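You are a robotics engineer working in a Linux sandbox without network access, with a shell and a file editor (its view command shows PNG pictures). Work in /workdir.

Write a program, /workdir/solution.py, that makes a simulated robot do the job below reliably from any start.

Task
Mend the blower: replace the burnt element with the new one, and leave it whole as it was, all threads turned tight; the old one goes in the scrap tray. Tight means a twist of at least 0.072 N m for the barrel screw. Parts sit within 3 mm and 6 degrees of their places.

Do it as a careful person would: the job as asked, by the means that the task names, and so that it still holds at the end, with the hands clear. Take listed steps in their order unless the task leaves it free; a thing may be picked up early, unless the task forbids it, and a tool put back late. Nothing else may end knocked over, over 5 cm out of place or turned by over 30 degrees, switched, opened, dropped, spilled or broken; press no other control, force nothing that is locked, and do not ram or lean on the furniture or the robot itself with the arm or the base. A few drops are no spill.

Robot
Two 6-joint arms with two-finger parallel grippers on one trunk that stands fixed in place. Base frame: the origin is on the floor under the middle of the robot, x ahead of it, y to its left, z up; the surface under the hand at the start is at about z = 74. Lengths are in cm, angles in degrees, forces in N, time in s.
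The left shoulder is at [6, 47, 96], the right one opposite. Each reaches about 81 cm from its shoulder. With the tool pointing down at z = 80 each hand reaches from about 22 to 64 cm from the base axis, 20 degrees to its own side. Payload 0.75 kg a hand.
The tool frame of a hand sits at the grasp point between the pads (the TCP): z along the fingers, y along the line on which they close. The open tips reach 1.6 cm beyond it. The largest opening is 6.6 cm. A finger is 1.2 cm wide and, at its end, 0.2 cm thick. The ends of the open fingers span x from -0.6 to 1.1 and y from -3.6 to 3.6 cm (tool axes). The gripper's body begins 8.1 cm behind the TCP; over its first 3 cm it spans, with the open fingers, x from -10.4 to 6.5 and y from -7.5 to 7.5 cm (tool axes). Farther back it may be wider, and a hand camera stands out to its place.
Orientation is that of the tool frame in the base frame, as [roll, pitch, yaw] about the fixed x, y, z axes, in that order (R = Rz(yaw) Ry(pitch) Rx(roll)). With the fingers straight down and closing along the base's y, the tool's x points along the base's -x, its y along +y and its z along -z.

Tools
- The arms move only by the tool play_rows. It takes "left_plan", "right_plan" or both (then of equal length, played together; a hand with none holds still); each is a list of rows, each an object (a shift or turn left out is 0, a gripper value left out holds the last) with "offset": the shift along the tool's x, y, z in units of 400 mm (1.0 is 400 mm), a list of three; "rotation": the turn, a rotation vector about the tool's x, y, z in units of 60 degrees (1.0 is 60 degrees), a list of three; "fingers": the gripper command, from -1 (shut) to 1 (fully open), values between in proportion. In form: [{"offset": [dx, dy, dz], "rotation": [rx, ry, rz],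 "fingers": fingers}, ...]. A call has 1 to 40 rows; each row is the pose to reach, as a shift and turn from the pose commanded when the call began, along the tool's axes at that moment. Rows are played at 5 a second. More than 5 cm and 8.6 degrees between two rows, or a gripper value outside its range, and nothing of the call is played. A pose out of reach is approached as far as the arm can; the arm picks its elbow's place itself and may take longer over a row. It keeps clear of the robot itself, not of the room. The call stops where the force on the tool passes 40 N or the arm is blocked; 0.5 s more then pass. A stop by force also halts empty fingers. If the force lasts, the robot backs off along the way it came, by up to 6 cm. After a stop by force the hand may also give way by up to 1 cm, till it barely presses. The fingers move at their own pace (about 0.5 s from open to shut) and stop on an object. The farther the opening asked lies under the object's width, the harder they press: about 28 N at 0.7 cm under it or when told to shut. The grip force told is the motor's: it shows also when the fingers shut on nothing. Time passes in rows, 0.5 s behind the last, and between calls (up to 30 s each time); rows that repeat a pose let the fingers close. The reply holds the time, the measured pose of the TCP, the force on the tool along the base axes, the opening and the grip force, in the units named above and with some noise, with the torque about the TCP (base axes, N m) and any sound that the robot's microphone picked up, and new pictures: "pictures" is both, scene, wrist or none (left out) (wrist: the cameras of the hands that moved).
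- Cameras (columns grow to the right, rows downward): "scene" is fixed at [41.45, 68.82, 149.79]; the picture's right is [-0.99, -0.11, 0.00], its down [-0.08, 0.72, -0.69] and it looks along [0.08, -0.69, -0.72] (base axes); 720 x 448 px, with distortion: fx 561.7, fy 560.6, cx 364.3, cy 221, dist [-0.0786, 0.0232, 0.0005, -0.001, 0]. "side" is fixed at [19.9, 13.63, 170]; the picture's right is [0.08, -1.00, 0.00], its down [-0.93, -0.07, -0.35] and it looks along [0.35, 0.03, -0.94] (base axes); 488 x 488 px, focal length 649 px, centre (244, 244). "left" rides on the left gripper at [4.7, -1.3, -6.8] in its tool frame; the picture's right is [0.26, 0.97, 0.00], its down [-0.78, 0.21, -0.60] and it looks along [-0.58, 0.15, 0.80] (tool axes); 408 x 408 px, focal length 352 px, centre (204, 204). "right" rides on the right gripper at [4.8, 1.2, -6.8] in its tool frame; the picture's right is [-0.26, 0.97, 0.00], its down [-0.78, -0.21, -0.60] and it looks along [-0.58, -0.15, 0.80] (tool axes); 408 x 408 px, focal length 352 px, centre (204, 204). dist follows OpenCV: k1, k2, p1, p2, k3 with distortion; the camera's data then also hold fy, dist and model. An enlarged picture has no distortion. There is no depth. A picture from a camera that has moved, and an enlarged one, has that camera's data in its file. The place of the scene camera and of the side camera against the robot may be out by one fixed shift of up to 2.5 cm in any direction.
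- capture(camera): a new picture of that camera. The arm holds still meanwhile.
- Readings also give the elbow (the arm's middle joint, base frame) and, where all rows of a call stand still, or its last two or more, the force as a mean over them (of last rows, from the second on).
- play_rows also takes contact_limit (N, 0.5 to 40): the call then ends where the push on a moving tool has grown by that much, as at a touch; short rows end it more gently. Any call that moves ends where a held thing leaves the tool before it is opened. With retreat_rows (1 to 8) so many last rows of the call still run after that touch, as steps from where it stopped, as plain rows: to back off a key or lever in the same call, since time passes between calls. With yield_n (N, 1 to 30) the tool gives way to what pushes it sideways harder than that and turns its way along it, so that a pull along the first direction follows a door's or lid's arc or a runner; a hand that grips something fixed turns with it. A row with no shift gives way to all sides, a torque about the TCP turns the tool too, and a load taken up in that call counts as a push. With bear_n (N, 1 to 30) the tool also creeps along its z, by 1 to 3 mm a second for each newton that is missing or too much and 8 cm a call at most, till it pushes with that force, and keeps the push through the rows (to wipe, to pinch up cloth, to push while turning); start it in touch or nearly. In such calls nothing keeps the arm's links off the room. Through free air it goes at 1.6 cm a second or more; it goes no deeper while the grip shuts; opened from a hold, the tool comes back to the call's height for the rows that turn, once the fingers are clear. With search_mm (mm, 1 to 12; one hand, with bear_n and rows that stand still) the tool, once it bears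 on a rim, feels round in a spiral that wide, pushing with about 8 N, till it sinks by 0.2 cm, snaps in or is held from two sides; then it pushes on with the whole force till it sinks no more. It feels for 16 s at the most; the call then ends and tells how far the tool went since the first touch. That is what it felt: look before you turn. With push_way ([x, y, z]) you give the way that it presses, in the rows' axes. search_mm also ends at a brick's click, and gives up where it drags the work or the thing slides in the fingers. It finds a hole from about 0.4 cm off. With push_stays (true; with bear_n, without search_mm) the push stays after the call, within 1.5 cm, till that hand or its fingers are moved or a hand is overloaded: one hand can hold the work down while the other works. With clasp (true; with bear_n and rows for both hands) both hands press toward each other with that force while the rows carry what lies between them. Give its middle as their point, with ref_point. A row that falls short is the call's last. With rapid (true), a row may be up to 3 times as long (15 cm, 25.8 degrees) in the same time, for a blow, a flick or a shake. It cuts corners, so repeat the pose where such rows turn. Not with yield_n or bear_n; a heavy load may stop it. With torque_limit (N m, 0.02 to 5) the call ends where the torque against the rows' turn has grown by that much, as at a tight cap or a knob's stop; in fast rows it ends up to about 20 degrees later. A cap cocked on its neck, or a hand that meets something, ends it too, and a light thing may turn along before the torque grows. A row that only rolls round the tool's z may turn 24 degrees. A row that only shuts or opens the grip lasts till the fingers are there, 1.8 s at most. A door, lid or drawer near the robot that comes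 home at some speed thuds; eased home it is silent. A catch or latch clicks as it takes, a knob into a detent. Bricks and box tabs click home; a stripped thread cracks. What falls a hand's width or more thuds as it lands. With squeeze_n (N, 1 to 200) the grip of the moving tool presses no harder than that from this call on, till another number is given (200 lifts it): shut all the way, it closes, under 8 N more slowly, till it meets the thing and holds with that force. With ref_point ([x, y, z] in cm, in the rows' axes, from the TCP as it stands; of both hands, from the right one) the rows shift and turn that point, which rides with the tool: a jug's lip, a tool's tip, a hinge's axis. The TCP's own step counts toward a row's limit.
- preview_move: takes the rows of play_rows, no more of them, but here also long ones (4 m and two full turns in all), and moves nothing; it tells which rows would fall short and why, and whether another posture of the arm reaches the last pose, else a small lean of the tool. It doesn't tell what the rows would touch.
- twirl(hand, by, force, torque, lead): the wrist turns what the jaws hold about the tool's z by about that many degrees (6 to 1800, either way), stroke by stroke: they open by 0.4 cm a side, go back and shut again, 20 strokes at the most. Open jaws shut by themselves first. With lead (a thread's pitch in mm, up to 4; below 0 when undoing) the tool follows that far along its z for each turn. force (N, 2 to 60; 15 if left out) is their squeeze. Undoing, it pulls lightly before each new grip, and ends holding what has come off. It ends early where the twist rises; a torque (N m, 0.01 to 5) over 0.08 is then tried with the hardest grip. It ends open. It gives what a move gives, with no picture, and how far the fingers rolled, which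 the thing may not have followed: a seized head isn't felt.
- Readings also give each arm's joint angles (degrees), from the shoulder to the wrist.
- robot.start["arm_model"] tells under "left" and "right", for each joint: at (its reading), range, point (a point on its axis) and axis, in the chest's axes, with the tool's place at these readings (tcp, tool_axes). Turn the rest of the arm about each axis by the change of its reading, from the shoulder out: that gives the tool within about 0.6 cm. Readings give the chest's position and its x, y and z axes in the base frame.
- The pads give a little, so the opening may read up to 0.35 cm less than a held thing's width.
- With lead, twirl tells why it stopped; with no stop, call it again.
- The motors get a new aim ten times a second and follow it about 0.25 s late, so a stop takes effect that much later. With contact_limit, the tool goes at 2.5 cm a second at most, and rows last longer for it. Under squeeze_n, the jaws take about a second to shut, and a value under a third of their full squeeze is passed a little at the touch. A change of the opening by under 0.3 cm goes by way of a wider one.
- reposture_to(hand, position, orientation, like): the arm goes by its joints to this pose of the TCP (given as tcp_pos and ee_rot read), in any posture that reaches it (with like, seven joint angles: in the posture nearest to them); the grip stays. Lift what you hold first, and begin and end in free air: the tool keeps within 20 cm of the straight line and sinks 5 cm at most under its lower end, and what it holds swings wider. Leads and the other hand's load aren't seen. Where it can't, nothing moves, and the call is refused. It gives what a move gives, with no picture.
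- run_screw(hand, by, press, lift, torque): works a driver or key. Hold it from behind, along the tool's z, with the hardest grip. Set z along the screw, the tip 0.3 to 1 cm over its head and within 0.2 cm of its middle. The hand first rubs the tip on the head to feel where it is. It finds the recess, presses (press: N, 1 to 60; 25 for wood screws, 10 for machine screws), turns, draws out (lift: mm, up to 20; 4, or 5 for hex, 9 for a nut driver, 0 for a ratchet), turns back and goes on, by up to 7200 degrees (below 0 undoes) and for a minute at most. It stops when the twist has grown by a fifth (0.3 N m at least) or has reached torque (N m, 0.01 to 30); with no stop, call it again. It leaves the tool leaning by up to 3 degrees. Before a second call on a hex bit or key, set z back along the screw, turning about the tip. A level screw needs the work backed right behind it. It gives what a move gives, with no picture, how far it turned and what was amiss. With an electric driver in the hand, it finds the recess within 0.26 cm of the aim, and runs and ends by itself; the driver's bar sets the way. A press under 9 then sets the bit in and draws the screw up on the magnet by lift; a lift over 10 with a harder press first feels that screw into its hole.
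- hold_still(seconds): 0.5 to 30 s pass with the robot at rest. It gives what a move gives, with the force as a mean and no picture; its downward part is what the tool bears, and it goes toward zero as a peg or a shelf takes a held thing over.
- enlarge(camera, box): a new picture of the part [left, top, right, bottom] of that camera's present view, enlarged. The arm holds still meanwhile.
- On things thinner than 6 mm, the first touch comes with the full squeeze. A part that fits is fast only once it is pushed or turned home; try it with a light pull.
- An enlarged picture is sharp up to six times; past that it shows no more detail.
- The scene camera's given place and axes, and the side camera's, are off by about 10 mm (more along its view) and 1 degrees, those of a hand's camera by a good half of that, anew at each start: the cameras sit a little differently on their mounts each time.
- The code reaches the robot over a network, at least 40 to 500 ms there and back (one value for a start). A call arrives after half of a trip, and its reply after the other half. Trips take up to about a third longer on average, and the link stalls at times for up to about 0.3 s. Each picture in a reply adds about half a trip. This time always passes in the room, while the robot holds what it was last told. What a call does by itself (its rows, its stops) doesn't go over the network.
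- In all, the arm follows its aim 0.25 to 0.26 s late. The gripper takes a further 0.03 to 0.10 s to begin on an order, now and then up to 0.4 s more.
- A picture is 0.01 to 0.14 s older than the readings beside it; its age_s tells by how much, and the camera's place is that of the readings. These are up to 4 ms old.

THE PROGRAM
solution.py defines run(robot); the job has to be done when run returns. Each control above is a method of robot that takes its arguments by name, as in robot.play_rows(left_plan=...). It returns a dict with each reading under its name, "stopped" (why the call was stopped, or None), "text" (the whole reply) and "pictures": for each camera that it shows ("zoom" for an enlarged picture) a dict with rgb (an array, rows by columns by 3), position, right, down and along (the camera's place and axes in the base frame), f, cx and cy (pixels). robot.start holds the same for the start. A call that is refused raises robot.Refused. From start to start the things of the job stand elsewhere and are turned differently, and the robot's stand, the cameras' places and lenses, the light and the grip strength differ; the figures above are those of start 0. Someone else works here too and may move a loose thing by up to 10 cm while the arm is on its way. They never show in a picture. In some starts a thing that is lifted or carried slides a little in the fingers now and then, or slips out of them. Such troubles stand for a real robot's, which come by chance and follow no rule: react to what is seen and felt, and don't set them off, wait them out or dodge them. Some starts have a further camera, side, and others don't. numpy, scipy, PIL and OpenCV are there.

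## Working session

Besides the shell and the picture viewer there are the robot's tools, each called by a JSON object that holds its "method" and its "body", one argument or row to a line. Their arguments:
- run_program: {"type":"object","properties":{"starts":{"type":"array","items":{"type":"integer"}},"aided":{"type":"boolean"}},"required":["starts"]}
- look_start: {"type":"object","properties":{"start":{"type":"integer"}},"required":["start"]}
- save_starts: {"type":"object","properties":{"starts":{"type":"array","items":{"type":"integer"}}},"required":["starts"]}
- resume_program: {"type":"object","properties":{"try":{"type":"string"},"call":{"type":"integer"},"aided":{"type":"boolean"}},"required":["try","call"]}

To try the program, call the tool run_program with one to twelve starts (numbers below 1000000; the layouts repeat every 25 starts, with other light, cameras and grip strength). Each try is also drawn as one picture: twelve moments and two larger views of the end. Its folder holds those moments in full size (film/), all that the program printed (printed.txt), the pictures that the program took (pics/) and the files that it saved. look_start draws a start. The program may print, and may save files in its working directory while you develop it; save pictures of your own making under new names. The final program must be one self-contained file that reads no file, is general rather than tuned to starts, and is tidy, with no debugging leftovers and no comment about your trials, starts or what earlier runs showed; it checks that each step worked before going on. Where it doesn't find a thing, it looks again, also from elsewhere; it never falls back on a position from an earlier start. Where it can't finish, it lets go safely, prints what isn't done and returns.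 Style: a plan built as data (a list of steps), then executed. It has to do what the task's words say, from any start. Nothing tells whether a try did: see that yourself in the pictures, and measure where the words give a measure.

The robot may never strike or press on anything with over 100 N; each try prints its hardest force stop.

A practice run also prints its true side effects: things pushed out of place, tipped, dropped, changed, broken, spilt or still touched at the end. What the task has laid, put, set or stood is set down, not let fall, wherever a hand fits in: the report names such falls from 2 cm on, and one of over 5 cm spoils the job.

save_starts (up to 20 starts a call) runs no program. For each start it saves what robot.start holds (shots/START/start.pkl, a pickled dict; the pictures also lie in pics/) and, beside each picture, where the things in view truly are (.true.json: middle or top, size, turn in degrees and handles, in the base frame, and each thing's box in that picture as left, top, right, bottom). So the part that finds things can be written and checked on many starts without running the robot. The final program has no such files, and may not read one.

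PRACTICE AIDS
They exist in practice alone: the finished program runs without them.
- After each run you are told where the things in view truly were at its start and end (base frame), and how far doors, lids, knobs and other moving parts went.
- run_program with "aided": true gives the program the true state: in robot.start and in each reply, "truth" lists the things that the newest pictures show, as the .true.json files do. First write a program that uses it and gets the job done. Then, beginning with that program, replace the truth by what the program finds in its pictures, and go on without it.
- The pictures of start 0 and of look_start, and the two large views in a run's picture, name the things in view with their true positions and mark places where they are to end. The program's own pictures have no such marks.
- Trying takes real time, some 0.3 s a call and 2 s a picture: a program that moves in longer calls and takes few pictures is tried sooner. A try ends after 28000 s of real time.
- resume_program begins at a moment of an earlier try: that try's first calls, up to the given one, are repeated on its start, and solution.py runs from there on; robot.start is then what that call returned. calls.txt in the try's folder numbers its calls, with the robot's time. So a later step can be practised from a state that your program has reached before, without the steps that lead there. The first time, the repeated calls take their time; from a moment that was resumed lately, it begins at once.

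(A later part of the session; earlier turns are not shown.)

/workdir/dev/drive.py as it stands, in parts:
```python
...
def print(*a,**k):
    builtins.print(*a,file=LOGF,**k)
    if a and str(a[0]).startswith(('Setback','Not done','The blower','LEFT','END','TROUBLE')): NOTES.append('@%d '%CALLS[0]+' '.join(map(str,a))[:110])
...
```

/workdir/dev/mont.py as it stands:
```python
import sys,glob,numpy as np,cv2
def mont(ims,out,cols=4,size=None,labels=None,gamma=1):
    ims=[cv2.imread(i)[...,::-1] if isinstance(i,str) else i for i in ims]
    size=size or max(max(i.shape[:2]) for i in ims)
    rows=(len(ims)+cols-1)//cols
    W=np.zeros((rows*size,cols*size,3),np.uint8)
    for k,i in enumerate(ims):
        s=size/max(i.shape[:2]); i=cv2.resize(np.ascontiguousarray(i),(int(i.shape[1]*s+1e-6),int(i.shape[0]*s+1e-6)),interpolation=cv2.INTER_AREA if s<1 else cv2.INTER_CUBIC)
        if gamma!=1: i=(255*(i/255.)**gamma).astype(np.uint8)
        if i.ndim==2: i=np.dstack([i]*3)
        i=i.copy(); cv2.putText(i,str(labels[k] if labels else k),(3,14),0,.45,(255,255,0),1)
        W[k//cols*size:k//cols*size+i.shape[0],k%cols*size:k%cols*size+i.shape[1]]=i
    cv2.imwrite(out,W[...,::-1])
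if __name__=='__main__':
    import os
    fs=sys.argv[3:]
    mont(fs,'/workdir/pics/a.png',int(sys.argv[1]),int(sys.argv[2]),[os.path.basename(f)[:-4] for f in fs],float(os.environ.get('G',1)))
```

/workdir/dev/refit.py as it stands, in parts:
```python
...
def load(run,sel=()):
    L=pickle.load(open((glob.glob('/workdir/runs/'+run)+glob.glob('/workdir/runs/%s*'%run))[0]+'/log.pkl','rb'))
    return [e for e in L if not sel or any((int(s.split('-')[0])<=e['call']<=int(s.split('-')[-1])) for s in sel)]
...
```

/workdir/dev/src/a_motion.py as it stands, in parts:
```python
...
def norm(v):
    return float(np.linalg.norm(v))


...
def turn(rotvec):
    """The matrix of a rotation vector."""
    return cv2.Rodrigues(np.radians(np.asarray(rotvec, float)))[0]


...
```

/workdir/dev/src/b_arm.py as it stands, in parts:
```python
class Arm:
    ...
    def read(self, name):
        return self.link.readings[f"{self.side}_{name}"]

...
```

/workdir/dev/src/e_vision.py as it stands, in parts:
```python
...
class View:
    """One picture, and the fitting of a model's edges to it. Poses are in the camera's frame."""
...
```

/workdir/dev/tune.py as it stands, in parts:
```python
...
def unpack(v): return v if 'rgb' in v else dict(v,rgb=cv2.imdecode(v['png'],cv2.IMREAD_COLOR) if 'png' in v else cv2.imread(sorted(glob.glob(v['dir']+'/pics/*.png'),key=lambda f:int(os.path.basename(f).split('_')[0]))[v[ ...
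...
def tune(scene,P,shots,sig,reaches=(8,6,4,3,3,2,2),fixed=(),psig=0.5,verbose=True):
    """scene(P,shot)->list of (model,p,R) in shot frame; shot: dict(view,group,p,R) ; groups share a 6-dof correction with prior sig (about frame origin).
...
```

View /workdir/pics/a.png

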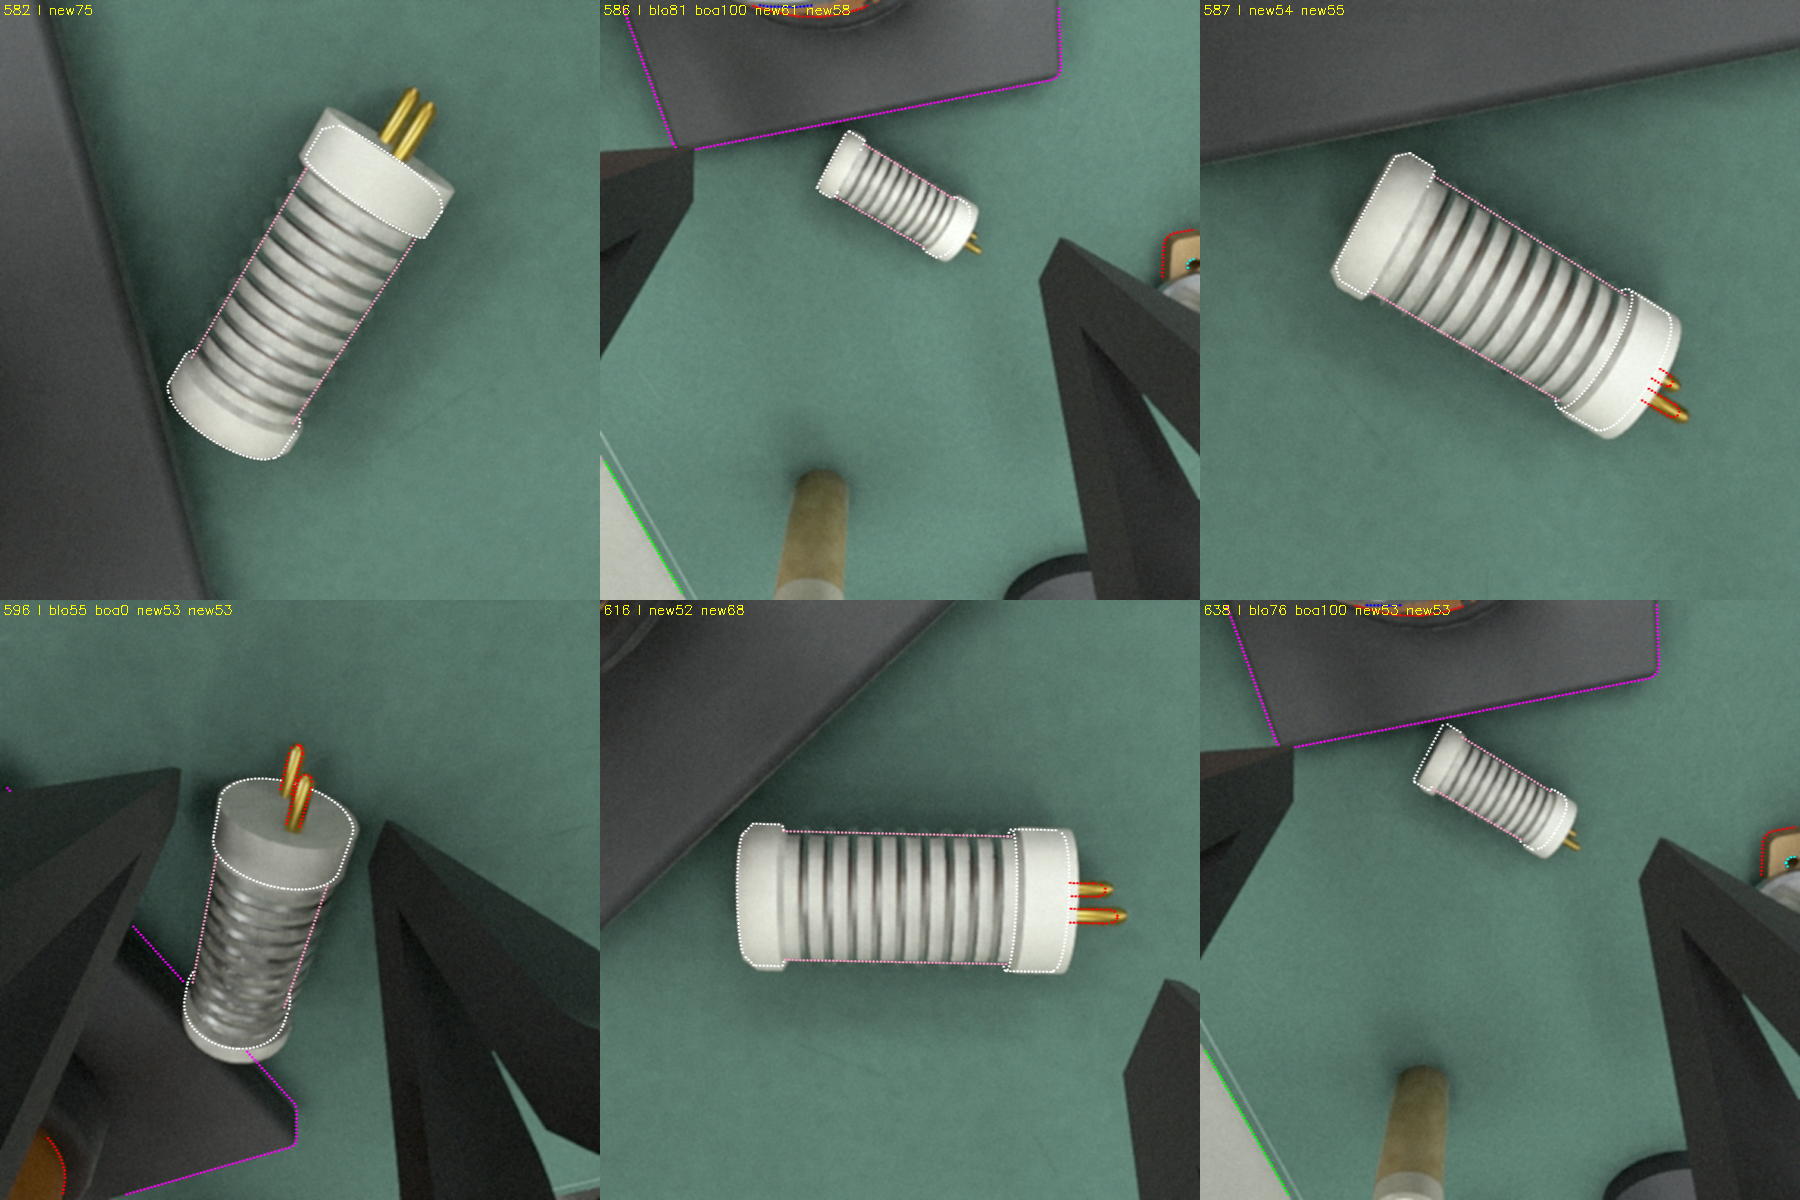

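```bash
cd /workdir; cat dev/tune.py | head -60; cat > dev/t_78.py <<'E'
exec(open('/workdir/dev/tune.py').read())
run='/workdir/runs/075_start78'; L=pickle.load(open(run+'/log.pkl','rb'))
for e in L:
    if not (e['call']<60 or 575<e['call']<660) or 'new element' not in [i[0] for i in e['items']]: continue
    v=View(unpack(e['view'])); p,R=e['all']['new element']; pb,Rb=e['all']['board']; pl,Rl=e['all']['blower']
    m=(SKETCHES if 'new element' in e['sketch'] else MODELS)['new element']
    sp=np.diag(vec(.3,.3,1,1,1,1)**2)
    st,_,f,n=v.fit(m,p,R,sp,NO_SCREEN)
    mid=p+R@m.middle; mid2=p+st[:3]+turn(st[3:])@R@m.middle
    print(e['call'],e['arm'][0],'dist %.2f'%norm(mid),'on board',Rb.T@(mid-pb),'tilt %.1f'%np.degrees(np.arcsin((Rb.T@R)[2,2])),'free',Rb.T@(mid2-pb),'%.2f'%f,'blower',Rb.T@(pl-pb),' '.join('%s%.0f'%(i[0][:3],100*i[5]) for i in e['items']))
E
python3 dev/t_78.py; grep -n "^   =" runs/075_start78/log.txt | cut -c1-200
```

```text
import sys,json,os
sys.path.insert(0,'/workdir/dev')
exec(open('/workdir/dev/S.py').read())
from mont import mont
def unpack(v): return v if 'rgb' in v else dict(v,rgb=cv2.imdecode(v['png'],cv2.IMREAD_COLOR) if 'png' in v else cv2.imread(sorted(glob.glob(v['dir']+'/pics/*.png'),key=lambda f:int(os.path.basename(f).split('_')[0]))[v['back']])[...,::-1].copy())
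def loadpic(f):
    p=json.load(open(f[:-4]+'.json')); p['rgb']=cv2.imread(f)[...,::-1].copy(); return p
COL={RAGGED:(255,160,200),ANY:(255,255,0),PALE:(255,255,255),DARK:(0,255,255),WARM:(255,0,0),COOL:(0,0,255),GREEN:(0,255,0),NOT_GREEN:(255,0,255)}
NOSCREEN=np.zeros((0,4,3))
def faces_of(items):
    F=[m.quads[m.solid&m.facing(-R.T@p)]@R.T+p for m,p,R in items]
    return np.concatenate(F) if F else NOSCREEN
def overlay(view,items,scale=2,gamma=.7,crop=None,extra=[],pad=20):
    im=(255*(view.rgb/255)**gamma).astype(np.uint8); P=[];T=[]
    for k,(m,p,R) in enumerate(items):
        loc,n,t=view.trace(m,p,R,Screen(faces_of([x for j,x in enumerate(items) if j!=k]+extra),NOSCREEN),most=700)
        P.append(view.project(loc@R.T+p));T.append(t)
    x0=y0=0
    if crop is not None:
        Q=np.vstack([P[k] for k in crop])
        if len(Q):
            c=(Q.min(0)+Q.max(0))/2;h=int(min(np.ptp(Q,axis=0).max()/2+pad,view.size.min()/2-1)); c=np.clip(c,h,view.size-h-1).astype(int)
            x0,y0=c-h; im=im[y0:y0+2*h,x0:x0+2*h]; scale=scale*408/(2*h)
    im=cv2.resize(im,None,fx=scale,fy=scale,interpolation=cv2.INTER_CUBIC)
    for p,t in zip(np.vstack(P),np.concatenate(T)):
        q=(p-[x0,y0]+.5)*scale-.5
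        cv2.circle(im,(int(q[0]*16),int(q[1]*16)),10,COL[t],-1,cv2.LINE_AA,4)
    return im
def anchor(model,loc):
    a,b=model.ends[:,0],model.ends[:,1]; d=b-a; L=np.maximum((d*d).sum(1),1e-9)
    t=np.clip((loc@d.T-(a*d).sum(1))/L,0,1)
    dist=(loc*loc).sum(1)[:,None]-2*(loc@a.T+t*(loc@d.T))+(a*a).sum(1)+2*t*(a*d).sum(1)+t*t*L
    e=dist.argmin(1); return e,t[np.arange(len(e)),e][:,None]
def lens(v,P):
    if not hasattr(v,'f0'): v.f0,v.c0=v.f,v.centre
    v.f=v.f0*(1+P.get('df',0)/100); v.centre=v.c0+vec(P.get('dcx',0),P.get('dcy',0))*v.f0/352
def tune(scene,P,shots,sig,reaches=(8,6,4,3,3,2,2),fixed=(),psig=0.5,verbose=True):
    """scene(P,shot)->list of (model,p,R) in shot frame; shot: dict(view,group,p,R) ; groups share a 6-dof correction with prior sig (about frame origin).
    Items flagged by a 4th element False are only occluders."""
    names=[k for k in P if k not in fixed]; P0=dict(P); groups=sorted({s['group'] for s in shots}); n=len(names); N=n+6*len(groups)
    for s in shots: s.setdefault('p0',s['p']); s.setdefault('R0',s['R'])
    for reach in reaches:
        H=np.zeros((N,N));g=np.zeros(N);res=[];cache={}
        for s in shots:
            key=s.get('key')
            if key not in cache or key is None:
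                cache[key]=[scene(P,s)]+[scene({**P,k:P[k]+1e-3},s) for k in names]
            S=cache[key]; v=s['view']; lens(v,P); place=lambda it:(it[0],s['p']+s['R']@it[1],s['R']@it[2])
            items=[place(it) for it in S[0]]; gi=n+6*groups.index(s['group']); s['res']=[]
            for k,(m,p,R) in enumerate(items):
                if len(S[0][k])>3: continue
                loc,nor,t=v.trace(m,p,R,Screen(np.concatenate([faces_of([x for j,x in enumerate(items) if j!=k]),s.get('things',NOSCREEN)]),s.get('screen',NOSCREEN)))
                if len(loc)<3: continue
                pts=loc@R.T+p; pix=v.project(pts); miss,st=v.nearest_edges(pix,nor,t,reach)
                w=np.clip((st-1.5)/6,0,1)/(1+(miss/(.6*reach))**2)**2*0.3/.25
                J=np.zeros((len(loc),N)); J[:,gi:gi+6]=np.einsum('ni,nij->nj',nor,v.shifts(pts,s['p']))
                J[:,gi:gi+6]=J[:,gi:gi+6]
                e,u=anchor(m,loc); base=v.project((m.ends[e,0]*(1-u)+m.ends[e,1]*u)@R.T+p)
                for j in range(n):
                    m2,p2,R2=place(S[1+j][k]); lens(v,{**P,names[j]:P[names[j]]+1e-3})
52 l dist 37.87 on board [-0.51  9.71  1.04] tilt 0.5 free [-0.47  9.7   0.75] 0.95 blower [-0.03  0.03  9.5 ] blo93 boa97 new95
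54 l dist 30.02 on board [-0.5   9.68  0.9 ] tilt 0.8 free [-0.46  9.63  0.6 ] 0.90 blower [-0.02  0.04  9.5 ] blo81 boa100 new83
581 l dist 19.02 on board [-0.33  9.78  0.69] tilt 0.7 free [-0.33  9.74  0.62] 0.73 blower [-0.02  0.03  9.55] blo62 boa100 new74 new72
582 l dist 19.08 on board [-0.31  9.79  0.63] tilt 0.6 free [-0.28  9.81  0.61] 0.75 blower [-0.02  0.03  9.55] new75
586 l dist 19.19 on board [-0.44  9.99  0.63] tilt 0.6 free [-0.57  9.8   1.44] 0.89 blower [-0.01  0.01  9.55] blo81 boa100 new61 new58
587 l dist 19.10 on board [-0.51  9.95  0.65] tilt -0.5 free [-0.56  9.84  1.31] 0.92 blower [-0.01  0.01  9.54] new54 new55
591 l dist 20.29 on board [-0.46  9.76  0.65] tilt -0.5 free [-0.56  9.86  1.36] 0.89 blower [-0.01  0.01  9.55] blo62 boa100 new69 new65
593 l dist 12.34 on board [-0.41  9.69  0.71] tilt -0.9 free [-0.53  9.81  1.2 ] 0.85 blower [-0.01  0.01  9.54] blo50 boa100 new59 new57
596 l dist 10.30 on board [-0.41  9.69  0.72] tilt -0.9 free [-0.53  9.83  1.16] 0.86 blower [-0.01  0.01  9.54] blo55 boa0 new53 new53
606 l dist 31.51 on board [-0.    0.03 12.15] tilt 89.9 free [ 1.62  1.   10.38] 0.12 blower [0.   0.03 9.55] new2
608 l dist 38.14 on board [-0.47  9.83  1.09] tilt 0.3 free [-0.42  9.83  0.87] 0.94 blower [0.01 0.01 9.55] blo91 boa98 new92
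610 l dist 30.27 on board [-0.43  9.76  0.97] tilt 0.6 free [-0.39  9.68  0.5 ] 0.89 blower [0.01 0.02 9.54] blo84 boa99 new91
612 l dist 19.29 on board [-0.34  9.81  0.75] tilt 1.3 free [-0.37  9.76  0.71] 0.76 blower [0.02 0.02 9.54] blo61 boa97 new83
613 l dist 19.33 on board [-0.32  9.81  0.7 ] tilt 1.4 free [-0.31  9.81  0.68] 0.77 blower [0.02 0.02 9.54] new76
615 l dist 19.12 on board [-0.36  9.93  0.7 ] tilt 1.4 free [-0.57  9.83  1.41] 0.88 blower [0.01 0.02 9.54] blo75 boa100 new58 new54
616 l dist 18.98 on board [-0.41  9.89  0.8 ] tilt -0.7 free [-0.52  9.84  1.31] 0.98 blower [0.01 0.02 9.53] new52 new68
619 l dist 19.30 on board [-0.41  9.9   0.8 ] tilt -0.7 free [-0.22  9.62  0.45] 0.62 blower [0.01 0.02 9.54] blo61 boa99 new49 new50
628 l dist 31.56 on board [ 0.01  0.04 12.14] tilt 89.9 free [ 1.64  1.03 10.38] 0.11 blower [0.01 0.04 9.54] new2
630 l dist 38.02 on board [-0.45  9.84  1.06] tilt 0.3 free [-0.4   9.84  0.8 ] 1.00 blower [0.02 0.02 9.54] blo92 boa98 new94
632 l dist 30.19 on board [-0.41  9.76  0.98] tilt 0.5 free [-0.37  9.68  0.43] 0.89 blower [0.02 0.02 9.54] blo84 boa99 new85
634 l dist 19.30 on board [-0.37  9.77  0.76] tilt 1.2 free [-0.37  9.77  0.73] 0.79 blower [0.02 0.02 9.55] blo64 boa100 new77 new77
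635 l dist 19.37 on board [-0.35  9.77  0.69] tilt 1.4 free [-0.33  9.78  0.65] 0.78 blower [0.02 0.02 9.55] new76
638 l dist 19.29 on board [-0.34  9.76  0.69] tilt 1.4 free [-0.55  9.79  1.48] 0.93 blower [0.02 0.01 9.54] blo76 boa100 new53 new53
647 l dist 31.56 on board [ 0.01  0.05 12.14] tilt 89.9 free [ 1.63  0.99 10.47] 0.11 blower [0.01 0.04 9.54] new3
649 l dist 38.05 on board [-0.48  9.83  1.08] tilt 0.7 free [-0.44  9.84  0.92] 0.94 blower [0.01 0.02 9.55] blo91 boa98 new92
651 l dist 30.32 on board [-0.42  9.78  0.95] tilt 1.0 free [-0.39  9.69  0.51] 0.93 blower [0.02 0.02 9.54] blo85 boa99 new87
653 l dist 19.33 on board [-0.37  9.78  0.74] tilt 1.3 free [-0.36  9.77  0.69] 0.79 blower [0.02 0.02 9.55] blo64 boa98 new81
654 l dist 19.38 on board [-0.34  9.78  0.7 ] tilt 1.2 free [-0.27  9.84  0.67] 0.77 blower [0.02 0.02 9.55] new76
657 l dist 19.11 on board [-0.34  9.76  0.69] tilt 1.2 free [-0.57  9.78  1.5 ] 0.92 blower [0.01 0.01 9.54] blo79 boa99 new51 new53
8:   = 41 blower err[0.37 0.08 0.52] tilt 0.0/0 yaw 0/-90.0; tray err[ 0.33 -0.04  0.46] tilt 1.4/0 yaw 112/111.0
11:   = 45 blower err[0.38 0.1  0.48] tilt 0.1/0 yaw 0/-90.0; driver err[ 0.46 -0.09  0.04] tilt 86.9/0 yaw -90/90.0
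14:   = 54 blower err[0.36 0.11 0.41] tilt 0.1/0 yaw 0/-90.0; new element err[ 1.03 -0.56  0.16] tilt 89.2/90 yaw 139/48.0
21:   = 83 blower err[0.5  0.08 0.4 ] tilt 0.1/0 yaw 0/-90.0; nozzle err[0.63 0.06 0.37] tilt 0.1/0 yaw 0/-90.0
27:   = 113 blower err[0.48 0.05 0.42] tilt 0.1/0 yaw -0/-90.0; guard err[0.68 0.03 0.39] tilt 0.0/0 yaw 0/-89.0
63:   = 462 blower err[0.33 0.22 0.28] tilt 0.1/0 yaw 0/-90.0; driver err[ 0.52 -0.09 -0.19] tilt 86.6/0 yaw -90/90.0
68:   = 490 blower err[0.38 0.14 0.26] tilt 0.1/0 yaw 0/-90.0; barrel err[0.21 0.11 0.18] tilt 0.2/0 yaw -90/179.0
74:   = 515 blower err[0.36 0.11 0.27] tilt 0.1/0 yaw 0/-90.0; sleeve err[0.49 0.11 0.19] tilt 0.2/0 yaw 0/-92.0
83:   = 578 blower err[0.39 0.15 0.25] tilt 0.1/0 yaw 0/-90.0; burnt element err[ 0.62  0.11 -0.22] tilt 89.3/90 yaw 121/30.0
```

```bash
cd /workdir; for s in 95 81 77; do echo "=== $s"; awk '/^STEP 15/{f=1} /^STEP 16/{f=0} f' runs/075_start$s/log.txt | sed 's/\[array.*)\]//; s/fit //; s/new element/ne/; s/  */ /g' | cut -c1-150; done
```

```text
=== 95
STEP 15 put_on ne call 547 t 731.7 real 1024
 > 547 pick_lying ne
 > 547 find_pins ne
 shut 565 right ne gap [2.16] h 0.57 off [-0.16 0.08 1.27] axis [0.99 0.02 0.13]
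 > 567 lay_handily ne
 > 577 pick_lying ne
 > 577 find_pins ne
 shut 593 right ne gap [2.16] h 0.72 off [-0. 0.02 0.58] axis [-1. -0. -0.]
 > 595 hand_over ne
 shut 611 left ne gap [2.16] h 4.04 off [0.09 0.01 0. ] axis [ 0. -0.02 -1. ]
 > 615 sight_pins ne
 pins 623 roll -49.9 -> -49.7 [0.81, 0.81, 0.77]
 gauge 626 ne [-0.1 0.15 3.39] [ -0.16 -1.42 179.85] blo96 boa100 new92 F [-6.4, 7.7, -0.8]
 gauge 630 ne [-0.07 -0.02 1.38] [ -0. 0.09 179.85] blo96 boa100 new95 F [-7.9, 7.8, -1.1]
 gauge 633 ne [-0.02 0.02 1.26] [ 0.22 -0.16 179.97] blo99 boa100 new95 F [-7.1, 5.3, 1.6]
 gauge 637 ne [ 0.06 -0.07 0.93] [ 1.08 -0.98 179.92] blo100 boa100 new94 F [2.3, -1.3, 11.7]
 gauge 641 ne [-0. -0.05 1.22] [ 0.77 -0.06 179.85] blo97 boa100 new94 F [9.9, -10.3, -2.3]
 gauge 645 ne [-0.01 0. 0.76] [ 1.23 -1.22 179.49] blo99 boa100 new95 F [1.6, 0.0, 9.2]
 gauge 655 ne [ 0.14 -0.02 1.37] [ 0.72 -0.63 -179.95] blo99 boa100 new96 F [-7.7, 7.0, -0.4]
 gauge 660 ne [0.15 0.02 0.92] [ 1.39 -2.03 179.89] blo99 boa100 new94 F [1.6, -1.6, 12.9]
 gauge 663 ne [0.13 0.05 1.15] [ 0.55 -1.2 179.93] blo100 boa100 new95 F [10.4, -8.9, -2.0]
 gauge 668 ne [0.15 0.01 0.92] [ 1.28 -1.46 179.85] blo98 boa100 new96 F [2.6, -3.4, 13.1]
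 gauge 672 ne [-0.02 0.06 1.12] [ 0.89 -0.54 179.76] blo98 boa100 new95 F [9.9, -9.3, -1.1]
 gauge 676 ne [-0.02 -0.01 0.81] [ 1.69 -1.34 179.84] blo98 boa100 new93 F [3.5, -3.0, 11.0]
 gauge 686 ne [ 0.06 -0.11 1.37] [ 3.01 -3.37 -179.92] blo98 boa100 new94 F [-5.9, 5.7, -0.2]
 gauge 693 ne [-0.01 -0. 0.72] [ -0.3 -0.23 179.78] blo96 boa100 new94 F [1.4, -0.8, 7.6]
 gauge 697 ne [ 0.02 -0.06 1.38] [ 0.61 -0.4 -179.73] blo97 boa100 new94 F [4.0, -2.8, -5.1]
 gauge 703 ne [ 0. -0.16 0.9 ] [ -2.92 3.1 -179.83] blo100 boa100 new96 F [4.3, -3.1, 11.2]
 gauge 706 ne [ 0.06 -0.05 1.23] [ 1.05 -1.13 179.95] blo99 boa100 new93 F [9.3, -9.0, -2.5]
 gauge 710 ne [ 0.07 -0.01 0.85] [ -3.29 4.24 -179.92] blo100 boa100 new92 F [-1.3, 0.9, 12.2]
 at put_on:187 > start_on:132 call 710
Setback in 'put on ne': the new element does not go on
STEP - recover call 710 t 923.3 real 1387
 > 714 check_blower
STEP 15 put_on ne call 716 t 933.2 real 1398
 > 716 hand_over ne
 shut 734 right ne gap [2.16] h 0.76 off [0. 0.07 0.42] axis [-1. 0. 0.]
 > 739 hand_over ne
 shut 752 left ne gap [2.16] h 3.85 off [-0.02 0.01 0. ] axis [-0. -0. -1.]
 > 757 sight_pins ne
 pins 765 roll -49.9 -> -49.4 [0.78, 0.77, 0.82, 0.8]
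 gauge 768 ne [-0.02 0.08 3.23] [ -0.21 -0.51 179.98] blo99 boa100 new88 F [-7.0, 8.1, -0.1]
 gauge 772 ne [ 0.03 -0.06 1.49] [ -0.34 0.27 179.76] blo93 boa100 new93 F [-3.4, 4.3, 1.4]
 gauge 775 ne [-0.03 0. 1.34] [ -0.03 -0.06 179.99] blo95 boa100 new92 F [-3.2, 0.5, 2.4]
 gauge 779 ne [ 0.03 -0.07 0.91] [ -1.97 1.91 -179.8 ] blo100 boa100 new96 F [-2.8, 2.7, 11.7]
 gauge 783 ne [-0.02 0.03 1.1 ] [ 0.76 -0.86 179.98] blo97 boa100 new96 F [11.0, -8.6, -2.2]
 gauge 787 ne [ 0.07 -0.02 0.82] [ 3.69 -3.82 179.63] blo99 boa100 new96 F [1.7, -0.7, 7.0]
 gauge 797 ne [ 0.08 -0.02 1.31] [ 0.38 -0.35 -179.99] blo98 boa100 new94 F [1.1, -0.7, 3.4]
 gauge 801 ne [0.03 0. 0.82] [ 2.86 -3.81 179.79] blo97 boa100 new94 F [1.0, -1.9, 9.4]
 gauge 806 ne [0.07 0.14 1.21] [ -0.67 0.5 -179.84] blo95 boa100 new95 F [10.7, -8.7, -2.9]
 gauge 811 ne [0.02 0.02 0.81] [ 0.32 -0.84 179.73] blo94 boa100 new94 F [-3.8, 2.7, 9.9]
 gauge 819 ne [-0.05 0.06 1.21] [ 1.25 -1.21 -179.97] blo97 boa100 new95 F [-1.3, 1.4, -1.3]
 gauge 823 ne [ 0.07 -0.13 0.92] [ 0.3 -0.37 179.81] blo100 boa100 new95 F [-0.5, 0.8, 10.6]
 gauge 826 ne [-0.12 -0.04 1.12] [ 0.25 0.08 179.5 ] blo94 boa100 new95 F [9.2, -9.4, -2.0]
 gauge 830 ne [ 0.01 -0.09 0.91] [ 2.22 -1.91 179.95] blo97 boa100 new94 F [-2.7, 2.5, 6.8]
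 gauge 833 ne [-0.07 -0.11 1.12] [ -0.66 0.98 -179.86] blo97 boa100 new92 F [10.5, -8.7, -2.1]
 gauge 837 ne [-0.03 -0.22 0.93] [ -1.94 2.31 -179.96] blo98 boa100 new95 F [0.1, -1.3, 13.6]
 gauge 842 ne [0.06 0. 1. ] [ -0.72 0.48 -179.89] blo97 boa100 new96 F [8.9, -7.8, -3.3]
 gauge 847 ne [ 0.13 -0.21 0.92] [ -0.24 -0.02 179.96] blo97 boa99 new95 F [-2.9, 2.8, 10.5]
 at put_on:187 > start_on:132 call 847
Setback in 'put on ne': the new element does not go on
STEP - recover call 847 t 1063.6 real 1594
 > 851 check_blower
STEP 15 put_on ne call 853 t 1073.9 real 1606
 > 853 hand_over ne
 shut 870 right ne gap [2.16] h 0.89 off [0. 0.06 0.39] axis [-1. -0. 0.]
 > 875 hand_over ne
 shut 891 left ne gap [2.16] h 3.94 off [ 0.05 0.02 -0. ] axis [-0. -0. -1.]
 > 896 sight_pins ne
 pins 904 roll -51.0 -> -51.7 [0.87, 0.78, 0.79]
 gauge 907 ne [-0.04 0.03 3.13] [ 0.03 0.37 -179.89] blo97 boa100 new87 F [-7.0, 6.9, -0.2]
 gauge 910 ne [ 0.05 -0.03 1.55] [ 0.42 -0.03 -179.93] blo100 boa100 new90 F [0.1, 0.1, 3.0]
 gauge 915 ne [-0.01 0.09 1.29] [ 0.04 0.23 -179.8 ] blo100 boa100 new88 F [0.0, 0.8, -0.3]
 gauge 927 ne [ 0.03 -0.06 0.95] [ -1.72 1.44 -179.67] blo100 boa100 new90 F [-1.0, -0.1, 11.5]
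 gauge 930 ne [-0.06 -0. 1.08] [ 1.04 -0.72 179.92] blo100 boa100 new91 F [9.9, -10.2, -2.5]
 gauge 936 ne [-0.01 0.02 0.63] [ 0.11 0.13 -179.94] blo100 boa100 new92 F [0.9, -0.3, 5.6]
 ~ call 937 ['heard: snap']
 > 938 is_fast
 = 940 blower err[-0.12 -0.42 0.64] tilt 0.5/0 yaw -1/-90.0; ne err[-0.23 -0.33 0.53] tilt 0.4/0 yaw 179/94.0
=== 81
STEP 15 put_on ne call 653 t 1004.1 real 1359
 > 653 pick_lying ne
 > 653 find_pins ne
 shut 675 right ne gap [2.16] h 0.80 off [ 0. -0.03 0.61] axis [-1. 0.01 0. ]
 > 677 hand_over ne
 shut 695 left ne gap [2.16] h 3.92 off [-0.01 -0.04 -0. ] axis [ 0. 0. -1.]
 > 699 sight_pins ne
 pins 707 roll 142.6 -> 141.9 [0.9, 0.78, 0.8]
 gauge 710 ne [-0.03 0.13 2.95] [0.51 0.38 0.29] blo94 boa100 new93 F [-7.4, 5.9, -0.9]
 gauge 714 ne [-0.02 0.05 1.51] [ 0.31 -0.08 0.38] blo96 boa100 new93 F [10.3, -8.1, -1.2]
 gauge 720 ne [-0.02 -0.02 1.18] [-0.05 -0.09 0.19] blo95 boa100 new95 F [0.5, -2.9, -1.8]
 gauge 724 ne [-0.08 0.04 0.95] [ 2.81 3.19 -0.22] blo95 boa100 new97 F [-9.5, 6.3, 10.8]
 gauge 728 ne [-0.09 0.09 1.22] [ 1.08 1.66 -0.21] blo95 boa100 new93 F [8.9, -7.3, -3.0]
 gauge 735 ne [ 0.02 -0.01 0.76] [0.65 0.67 0.62] blo92 boa98 new90 F [-0.8, -0.3, 7.5]
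 gauge 742 ne [ 0.18 -0.05 1.25] [-0.26 -0.65 -0.12] blo95 boa98 new93 F [-2.1, 1.2, 2.4]
 gauge 750 ne [ 0.17 -0.05 0.94] [0.72 0.67 0.24] blo99 boa97 new94 F [-1.2, 1.1, 11.5]
 gauge 753 ne [0. 0.04 1.21] [0.22 0.34 0.15] blo92 boa99 new93 F [10.3, -8.2, -2.4]
 gauge 759 ne [ 0.17 -0. 0.94] [0.39 0.24 0.27] blo94 boa100 new93 F [-0.5, 1.6, 12.9]
 gauge 763 ne [-0.06 0.07 1.1 ] [0.13 0.2 0.03] blo94 boa99 new93 F [10.1, -7.6, -2.0]
 gauge 767 ne [-0.04 0. 0.79] [0.66 0.78 0.28] blo93 boa100 new94 F [0.7, -0.4, 10.1]
 gauge 776 ne [-0.04 -0.05 1.24] [-1.33 -1.58 -0.1 ] blo96 boa100 new93 F [-8.3, 6.3, -1.2]
 gauge 782 ne [ 0.04 -0.09 0.91] [0.41 0.21 0.18] blo94 boa100 new91 F [1.3, -0.5, 12.7]
 gauge 791 ne [-0.08 -0.06 1.19] [ 0.37 0.1 -0.1 ] blo93 boa100 new92 F [-1.2, 1.3, -1.4]
 gauge 795 ne [-0.05 -0.23 0.94] [-0.19 -0.07 0.3 ] blo93 boa100 new94 F [-3.9, 3.1, 11.4]
 gauge 800 ne [ 0.11 -0.08 1.29] [0.05 0.15 0.04] blo94 boa100 new92 F [3.2, -2.9, -1.6]
 gauge 806 ne [0.01 0.01 0.84] [ 1.33 1.79 -0.04] blo95 boa100 new92 F [-0.2, -0.1, 9.7]
 at put_on:187 > start_on:132 call 806
Setback in 'put on ne': the new element does not go on
STEP - recover call 806 t 1201.3 real 1607
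 > 810 check_blower
STEP 15 put_on ne call 812 t 1212.1 real 1620
 > 812 hand_over ne
 shut 829 right ne gap [2.16] h 0.71 off [-0. -0.02 0.41] axis [-1. -0. -0.]
 > 834 hand_over ne
 shut 847 left ne gap [2.17] h 3.95 off [0. 0.04 0. ] axis [ 0. 0. -1.]
 > 851 sight_pins ne
 pins 859 roll 141.6 -> 140.7 [0.71, 0.81, 0.79]
 gauge 862 ne [-0.08 0.13 2.69] [ 0.76 0.07 -0.14] blo98 boa100 new95 F [-8.1, 6.6, -0.1]
 gauge 866 ne [ 0.07 -0.05 1.57] [-0.06 0.17 0.07] blo96 boa100 new95 F [2.4, -0.4, 1.3]
 gauge 870 ne [ 0.01 -0.03 1.32] [-0.09 0. 0.18] blo98 boa100 new95 F [1.5, -2.3, 0.5]
 gauge 874 ne [ 0.08 -0.13 0.91] [0.86 1.6 0.33] blo100 boa100 new95 F [4.7, -1.7, 15.5]
 gauge 879 ne [ 0.05 -0. 1.2 ] [0.08 0.19 0.1 ] blo93 boa100 new97 F [10.1, -7.3, -2.1]
 gauge 883 ne [-0. 0.01 0.83] [0.8 1.41 0.29] blo93 boa100 new95 F [-0.1, 0.9, 11.2]
 gauge 893 ne [ 0.12 -0.13 1.33] [-1.09 -0.62 -0.3 ] blo97 boa100 new95 F [2.8, -1.5, 3.9]
 gauge 904 ne [ 0.2 -0.09 0.93] [ 0.17 0.39 -0.03] blo99 boa100 new93 F [-0.5, 0.4, 12.1]
 gauge 910 ne [-0.04 0.11 1.14] [-0.07 0.09 -0.13] blo96 boa100 new96 F [-1.8, 1.5, -4.6]
 gauge 916 ne [0.13 0.02 0.91] [ 0.66 1.02 -0.02] blo99 boa100 new96 F [-0.6, -1.3, 12.4]
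 gauge 920 ne [0.04 0.09 1.21] [-0.03 0.15 0.06] blo95 boa100 new95 F [10.3, -8.8, -2.4]
 gauge 926 ne [-0.01 0.13 0.88] [ 2.07 2.72 -0.01] blo99 boa100 new96 F [0.4, 0.6, 10.9]
 gauge 934 ne [-0.09 0.02 1.33] [ 0.52 0.89 -0.08] blo98 boa100 new92 F [-2.0, 0.7, -2.1]
 gauge 938 ne [ 0.05 -0.07 0.95] [ 0.43 0.79 -0.05] blo99 boa100 new92 F [0.9, -0.6, 13.0]
 gauge 943 ne [-0.05 -0.01 1.16] [-0.01 -0.07 -0.12] blo98 boa100 new94 F [1.3, -0.2, -1.4]
 gauge 949 ne [ 0.18 -0.2 0.94] [ 0.79 0.74 -0.3 ] blo99 boa100 new95 F [-0.8, -0.5, 13.4]
 gauge 954 ne [ 0.09 -0.1 1.24] [ 0.06 0.42 -0.32] blo99 boa100 new95 F [10.1, -7.9, -2.0]
 gauge 958 ne [ 0.18 -0.25 0.94] [ 1.44 1.67 -0.44] blo99 boa100 new93 F [3.3, -1.4, 13.9]
 at put_on:187 > start_on:132 call 958
Setback in 'put on ne': the new element does not go on
STEP - recover call 958 t 1403.1 real 1862
 > 962 check_blower
STEP 15 put_on ne call 964 t 1414.1 real 1874
 > 964 hand_over ne
 shut 985 right ne gap [2.11] h 0.92 off [0. 0.09 0.33] axis [-1. 0. 0.01]
 > 990 hand_over ne
 shut 1007 left ne gap [2.2] h 3.77 off [-0.07 -0.08 0. ] axis [-0. -0. -1.]
 > 1012 sight_pins ne
 pins 1020 roll 142.7 -> 141.3 [0.69, 0.84, 0.77]
 gauge 1023 ne [0.11 0.45 2.91] [0.79 0.16 0.16] blo98 boa100 new92 F [-7.4, 7.4, -1.0]
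 gauge 1028 ne [-0.08 0. 1.5 ] [ 0.1 -0.03 0.13] blo93 boa100 new96 F [10.2, -8.6, -1.9]
 gauge 1035 ne [-0.06 0.05 1.07] [ 0.09 -0.07 0.23] blo93 boa100 new96 F [6.7, -5.9, -0.2]
 gauge 1043 ne [ 0.11 -0.13 0.92] [ 0.82 -0.04 -0.25] blo97 boa100 new95 F [1.4, -1.2, 10.9]
 gauge 1049 ne [0.06 0. 1.2 ] [ 0.18 -0.34 0.2 ] blo98 boa100 new95 F [4.8, -3.4, 0.0]
 gauge 1058 ne [0.13 0.07 0.93] [0.68 0.45 0.18] blo98 boa100 new95 F [-0.3, 1.4, 8.8]
 gauge 1063 ne [0.11 0.09 1.18] [0.61 0.48 0.02] blo93 boa100 new92 F [6.3, -4.5, 0.7]
 gauge 1068 ne [0.02 0.05 0.83] [ 1.49 1.39 -0.02] blo94 boa100 new93 F [0.0, -0.5, 10.9]
 gauge 1075 ne [0.15 0.06 1.32] [-0.26 -0.25 0.04] blo98 boa100 new92 F [-5.7, 3.5, -2.9]
 gauge 1082 ne [ 0.18 -0. 0.93] [0.92 0.7 0.14] blo97 boa100 new96 F [-1.4, 1.9, 11.3]
 gauge 1085 ne [0.04 0.07 1.09] [0.35 0.13 0.21] blo90 boa99 new94 F [9.4, -8.0, -2.9]
 gauge 1091 ne [0.01 0.01 0.71] [-0.02 0.1 0.07] blo89 boa100 new94 F [-1.7, 1.2, 6.7]
 gauge 1097 ne [-0.09 -0.08 1.2 ] [-1.23 -1.18 -0.25] blo90 boa99 new93 F [-3.5, 2.1, 0.7]
 gauge 1103 ne [-0.01 0.03 0.65] [-0.12 -0.17 0.07] blo97 boa100 new96 F [0.1, -0.8, 5.7]
 gauge 1110 ne [-0.11 -0.09 1.03] [-0.16 0.07 -0.14] blo92 boa100 new93 F [3.1, -2.2, -5.4]
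 gauge 1118 ne [0.07 0.02 0.84] [ 0.76 0.89 -0.16] blo96 boa100 new97 F [0.4, -1.8, 10.6]
 gauge 1122 ne [ 0.05 -0.07 1.14] [ 0.18 0.34 -0.07] blo93 boa100 new96 F [8.3, -5.5, -4.9]
 gauge 1126 ne [ 0.19 -0.15 0.92] [0.25 0.12 0.17] blo95 boa99 new92 F [1.4, 0.4, 8.8]
 at put_on:187 > start_on:132 call 1126
Setback in 'put on ne': the new element does not go on
STEP - recover call 1126 t 1623.7 real 2136
 > 1130 check_blower
STEP 15 put_on ne call 1132 t 1634.7 real 2146
 > 1132 sight_pins ne
 pins 1140 roll 141.8 -> 145.6 [0.72, 0.86, 0.73]
 gauge 1143 ne [0.04 0.59 2.88] [ 1.59 1.18 -0.12] blo96 boa100 new92 F [-8.3, 7.2, -1.1]
 gauge 1148 ne [-0.07 -0.02 1.42] [0.09 0.11 0.04] blo95 boa100 new95 F [3.1, -2.6, -4.2]
 gauge 1153 ne [ 0.04 -0.06 1.31] [ 0.07 -0.03 0.07] blo95 boa100 new95 F [1.1, 0.1, -0.8]
 gauge 1163 ne [-0.03 0.04 0.44] [1.52 1.77 0.13] blo94 boa98 new94 F [2.0, -2.5, 3.3]
 ~ call 1164 ['heard: snap']
 > 1165 is_fast
 = 1167 blower err[-0.24 0.41 0.06] tilt 0.1/0 yaw 0/-90.0; ne err[-0.29 0.4 -0.02] tilt 0.3/0 yaw 0/90.0
=== 77
STEP 15 put_on ne call 678 t 1055.3 real 1454
 > 678 pick_lying ne
 > 678 find_pins ne
 shut 696 left ne gap [2.18] h 4.30 off [-0.18 0.02 1.06] axis [-0.99 -0.02 -0.16]
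 at put_on:182 > fetch:350 > pick_lying:156 > regard:83 call 698
Setback in 'put on ne': the new element does not show in the jaws
STEP - recover call 698 t 1091.0 real 1509
 > 703 check_blower
STEP 15 put_on ne call 705 t 1119.2 real 1526
 > 705 locate ne
 > 705 check_blower
 > 708 seek ne
 > 718 pick_lying ne
 > 718 find_pins ne
 shut 747 left ne gap [2.14] h 4.42 off [ 0.35 -0.09 1.3 ] axis [ 0.97 0.03 -0.26]
 > 749 lay_handily ne
 at put_on:182 > fetch:356 > lay_handily:239 > lay_down:223 > set_down:171 > travel:44 > route:72 call 749
Setback in 'put on ne': there is no free way for the left hand
STEP - recover call 749 t 1191.9 real 1603
 > 753 check_blower
STEP 15 put_on ne call 755 t 1208.9 real 1619
 > 755 lay_handily ne
 > 767 pick_lying ne
 > 767 find_pins ne
 shut 787 right ne gap [2.18] h 0.79 off [ 0. -0.03 0.47] axis [-1. -0. 0.]
 > 789 hand_over ne
 shut 809 left ne gap [2.14] h 3.68 off [-0.05 -0.04 0. ] axis [-0. -0.01 -1. ]
 > 815 sight_pins ne
 pins 823 roll -168.6 -> -169.5 [0.92, 0.85, 0.71]
 gauge 826 ne [-0.02 -0.03 3.18] [ 0.28 1.76 -0.23] blo99 boa0 new90 F [-13.8, 8.0, -2.8]
 gauge 830 ne [ 0.04 -0.07 1.52] [ 0.04 -0.18 0.31] blo100 boa0 new93 F [16.0, -10.0, -2.2]
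 gauge 835 ne [ 0.03 -0.07 1.3 ] [ 0.05 -0.18 0.12] blo100 boa0 new94 F [13.8, -8.4, -0.6]
 gauge 843 ne [ 0.06 -0.18 0.96] [-0.16 0.45 -0.24] blo100 boa0 new93 F [7.1, -4.6, 13.4]
 gauge 846 ne [ 0.01 -0.06 1.05] [ 0.03 0.36 -0.03] blo99 boa0 new92 F [12.8, -7.4, -3.2]
 gauge 851 ne [-0.02 0.01 0.35] [ 0.12 0.21 -0.01] blo100 boa0 new91 F [-4.7, 2.7, 1.3]
 ~ call 853 ['heard: snap']
 > 853 is_fast
 = 855 blower err[ 0.27 0.36 -0.09] tilt 0.2/0 yaw 0/-90.0; ne err[ 0.34 0.34 -0.14] tilt 0.3/0 yaw 0/89.0
```

```bash
cd /workdir; for s in 75 82 84 85 86 87; do echo "=== $s"; awk '/^STEP 15/{f=1} /^STEP 16/{f=0} f' runs/075_start$s/log.txt | grep -E "pins [0-9]|gauge|^   =|heard" | sed 's/\[array.*)\]//; s/fit //; s/new element/ne/; s/  */ /g' | cut -c1-150; done
```

```text
=== 75
 pins 721 roll 95.5 -> 103.4 [0.78, 0.82, 0.85]
 gauge 724 ne [-0.04 0.38 2.92] [ 0.72 -0.36 0.07] blo95 boa92 new92 F [-8.6, 5.0, -0.3]
 gauge 728 ne [ 0.02 -0.03 1.4 ] [-0.07 -0.18 0.23] blo94 boa98 new93 F [7.0, -3.7, -1.2]
 gauge 731 ne [ 0.01 -0.02 1.4 ] [-0.03 -0.17 0.13] blo94 boa99 new93 F [-2.4, 0.9, 0.7]
 gauge 736 ne [ 0.09 -0.05 0.93] [0.38 0.1 0.09] blo94 boa100 new93 F [1.0, -1.4, 13.0]
 gauge 739 ne [ 0.06 -0.05 1.31] [-0.06 -0.22 0.03] blo93 boa100 new91 F [10.8, -6.4, -1.8]
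 gauge 744 ne [0. 0.02 0.52] [-0.02 0.11 -0.4 ] blo92 boa99 new93 F [0.7, 0.0, 7.3]
 ~ call 745 ['heard: snap']
 = 748 blower err[ 0.64 -0.54 0.31] tilt 0.2/0 yaw -1/-90.0; ne err[ 0.56 -0.47 0.21] tilt 0.1/0 yaw -1/-86.0
=== 82
 pins 743 roll -97.4 -> -97.6 [0.89, 0.74, 0.72, 0.68]
 gauge 746 ne [0.05 0.52 2.94] [ 0.63 1.98 -179.89] blo93 boa99 new90 F [-6.7, 7.8, -0.3]
 gauge 751 ne [-0.08 0.07 1.48] [ -0.34 -0.29 -179.94] blo99 boa98 new92 F [10.9, -10.7, -1.8]
 gauge 755 ne [-0.02 -0.07 1.22] [ 0.23 -0.07 -179.99] blo100 boa98 new91 F [-1.5, 1.3, -1.9]
 gauge 760 ne [ 0. -0.07 0.95] [ 0.18 -1.09 179.77] blo98 boa99 new92 F [2.3, -3.3, 13.3]
 gauge 765 ne [-0.04 -0.07 1.23] [ -0.01 0.47 -179.89] blo98 boa99 new92 F [8.4, -8.2, -2.4]
 gauge 770 ne [-0.01 0.09 0.43] [ -0.07 -0.13 -179.87] blo95 boa97 new90 F [-0.5, 0.1, 5.3]
 ~ call 772 ['heard: snap']
 = 774 blower err[ 0.27 -0.08 0.38] tilt 0.1/0 yaw 0/-90.0; ne err[ 0.31 -0.06 0.29] tilt 0.1/0 yaw -180/91.0
=== 84
 pins 703 roll 113.3 -> 113.1 [0.67, 0.79, 0.77]
 gauge 706 ne [-0.32 -0.01 2.87] [ 0.51 -0.35 -0.01] blo98 boa99 new89 F [-13.2, 12.4, -2.7]
 gauge 710 ne [-0. 0.06 1.33] [ 0.07 0.31 -0.11] blo95 boa94 new91 F [12.5, -13.5, -3.1]
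 gauge 714 ne [-0.04 -0.04 1.3 ] [ 0.06 0.1 -0.17] blo94 boa97 new91 F [-2.9, 2.5, -2.9]
 gauge 720 ne [0.04 0.01 0.47] [ 1.34 1.09 -0.16] blo97 boa96 new85 F [2.3, -2.0, 7.2]
 ~ call 721 ['heard: snap']
 = 724 blower err[ 0.15 -0.45 0.34] tilt 0.2/0 yaw -0/-90.0; ne err[ 0.08 -0.43 0.25] tilt 0.2/0 yaw -0/93.0
=== 85
 pins 618 roll 52.7 -> 52.8 [0.79, 0.89, 0.73]
 gauge 621 ne [-0.04 0.1 3.24] [ 0.48 -0.63 0.06] blo93 boa100 new90 F [-8.6, 8.1, -0.6]
 gauge 626 ne [ 0.02 -0.04 1.52] [-0.31 -0.1 -0.29] blo92 boa100 new90 F [-1.0, 0.8, -0.6]
 gauge 629 ne [-0.02 0.02 1.32] [ 0.11 -0.15 0.33] blo89 boa100 new93 F [-7.0, 6.3, -0.1]
 gauge 633 ne [ 0.05 -0.13 0.93] [-0.15 0.01 0.04] blo95 boa100 new90 F [1.2, -1.8, 14.3]
 gauge 636 ne [ 0.08 -0.01 1.11] [ 0.1 -0.33 -0.16] blo93 boa100 new89 F [7.7, -8.3, -4.2]
 gauge 647 ne [0.06 0.07 0.48] [0.27 0.26 0.03] blo94 boa100 new95 F [1.4, 0.3, 4.3]
 ~ call 648 ['heard: snap']
 = 651 blower err[-0.06 0.27 -0.05] tilt 0.5/0 yaw 0/-90.0; ne err[-0.04 0.25 -0.09] tilt 0.5/0 yaw 0/90.0
=== 86
 pins 1109 roll -80.5 -> -75.0 [0.81, 0.76, 0.79, 0.8]
 gauge 1112 ne [0.04 0.32 3.09] [ 0.35 0.82 -179.84] blo97 boa95 new94 F [-9.6, 8.1, -1.5]
 gauge 1118 ne [0.01 0.06 1.52] [ -0.22 0.03 -179.81] blo97 boa94 new92 F [1.8, -1.8, -0.6]
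 gauge 1121 ne [ 0.04 -0.02 1.32] [ -0.08 -0.06 -179.98] blo97 boa93 new94 F [2.4, -1.7, 3.7]
 gauge 1125 ne [-0.02 0.08 0.49] [ 0.35 -0.01 179.72] blo94 boa97 new92 F [2.1, -1.4, 6.4]
 ~ call 1127 ['heard: snap']
 = 1129 blower err[ 0.09 -0.1 0.02] tilt 0.2/0 yaw -0/-90.0; ne err[ 0.05 -0.07 -0.05] tilt 0.2/0 yaw 180/93.0
=== 87
 pins 686 roll 141.4 -> 151.8 [0.88, 0.83, 0.8]
 gauge 689 ne [-0.55 -0.2 3.13] [ 0.63 0.41 -0.16] blo96 boa98 new91 F [-8.2, 7.0, -1.4]
 gauge 695 ne [-0.01 -0.02 1.44] [ 0.07 0.06 -0.11] blo95 boa98 new93 F [2.8, -1.6, 0.3]
 gauge 699 ne [0.04 0.03 1.16] [0.13 0.13 0.1 ] blo95 boa93 new94 F [-4.3, 3.3, 0.6]
 gauge 704 ne [ 0.04 -0.02 0.84] [0.27 0.92 0.22] blo94 boa94 new91 F [-2.7, 3.1, 10.7]
 gauge 711 ne [ 0.04 -0.01 1.28] [-0.15 -0.01 0.26] blo95 boa98 new94 F [-1.7, 1.8, 3.0]
 gauge 715 ne [-0.02 -0.01 0.82] [-0.19 0.02 -0.46] blo93 boa94 new93 F [-0.6, 0.6, 10.2]
 gauge 721 ne [0.13 0.03 1.16] [-0.92 -0.94 0.37] blo96 boa97 new93 F [-3.4, 3.8, -0.2]
 gauge 728 ne [ 0.21 -0.19 0.92] [-0.24 -0.27 -0.05] blo94 boa97 new93 F [0.9, 0.2, 12.1]
 gauge 733 ne [0.03 0.1 1.23] [0.15 0.21 0.05] blo96 boa96 new94 F [0.5, -0.1, -2.4]
 gauge 737 ne [0.08 0.09 0.93] [0.05 0.08 0.25] blo96 boa94 new91 F [-3.3, 2.6, 12.0]
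 gauge 744 ne [0.04 0.08 1.2 ] [ 0.05 -0.12 0.04] blo95 boa96 new93 F [8.4, -6.3, 0.2]
 gauge 749 ne [-0.03 -0.04 0.9 ] [-0.3 -0.04 0.49] blo93 boa95 new92 F [-1.4, 1.1, 11.8]
 gauge 752 ne [-0.09 -0.06 1.13] [0.04 0.12 0.41] blo94 boa97 new90 F [0.1, 0.4, -7.2]
 gauge 759 ne [0.02 0.02 0.68] [ 0.22 -0.01 -0.09] blo96 boa92 new90 F [0.1, -1.0, 7.7]
 gauge 766 ne [-0.04 -0.15 1.38] [-0.28 -0.34 0.25] blo94 boa96 new94 F [-0.4, 1.0, 2.6]
 gauge 771 ne [ 0.03 -0.01 0.58] [ 0.27 0.59 -0.17] blo97 boa94 new90 F [2.1, 0.2, 6.0]
 ~ call 772 ['heard: snap']
 = 775 blower err[-0.22 0.5 0.02] tilt 0.3/0 yaw 0/-90.0; ne err[-0.27 0.51 -0.07] tilt 0.4/0 yaw 0/93.0
```

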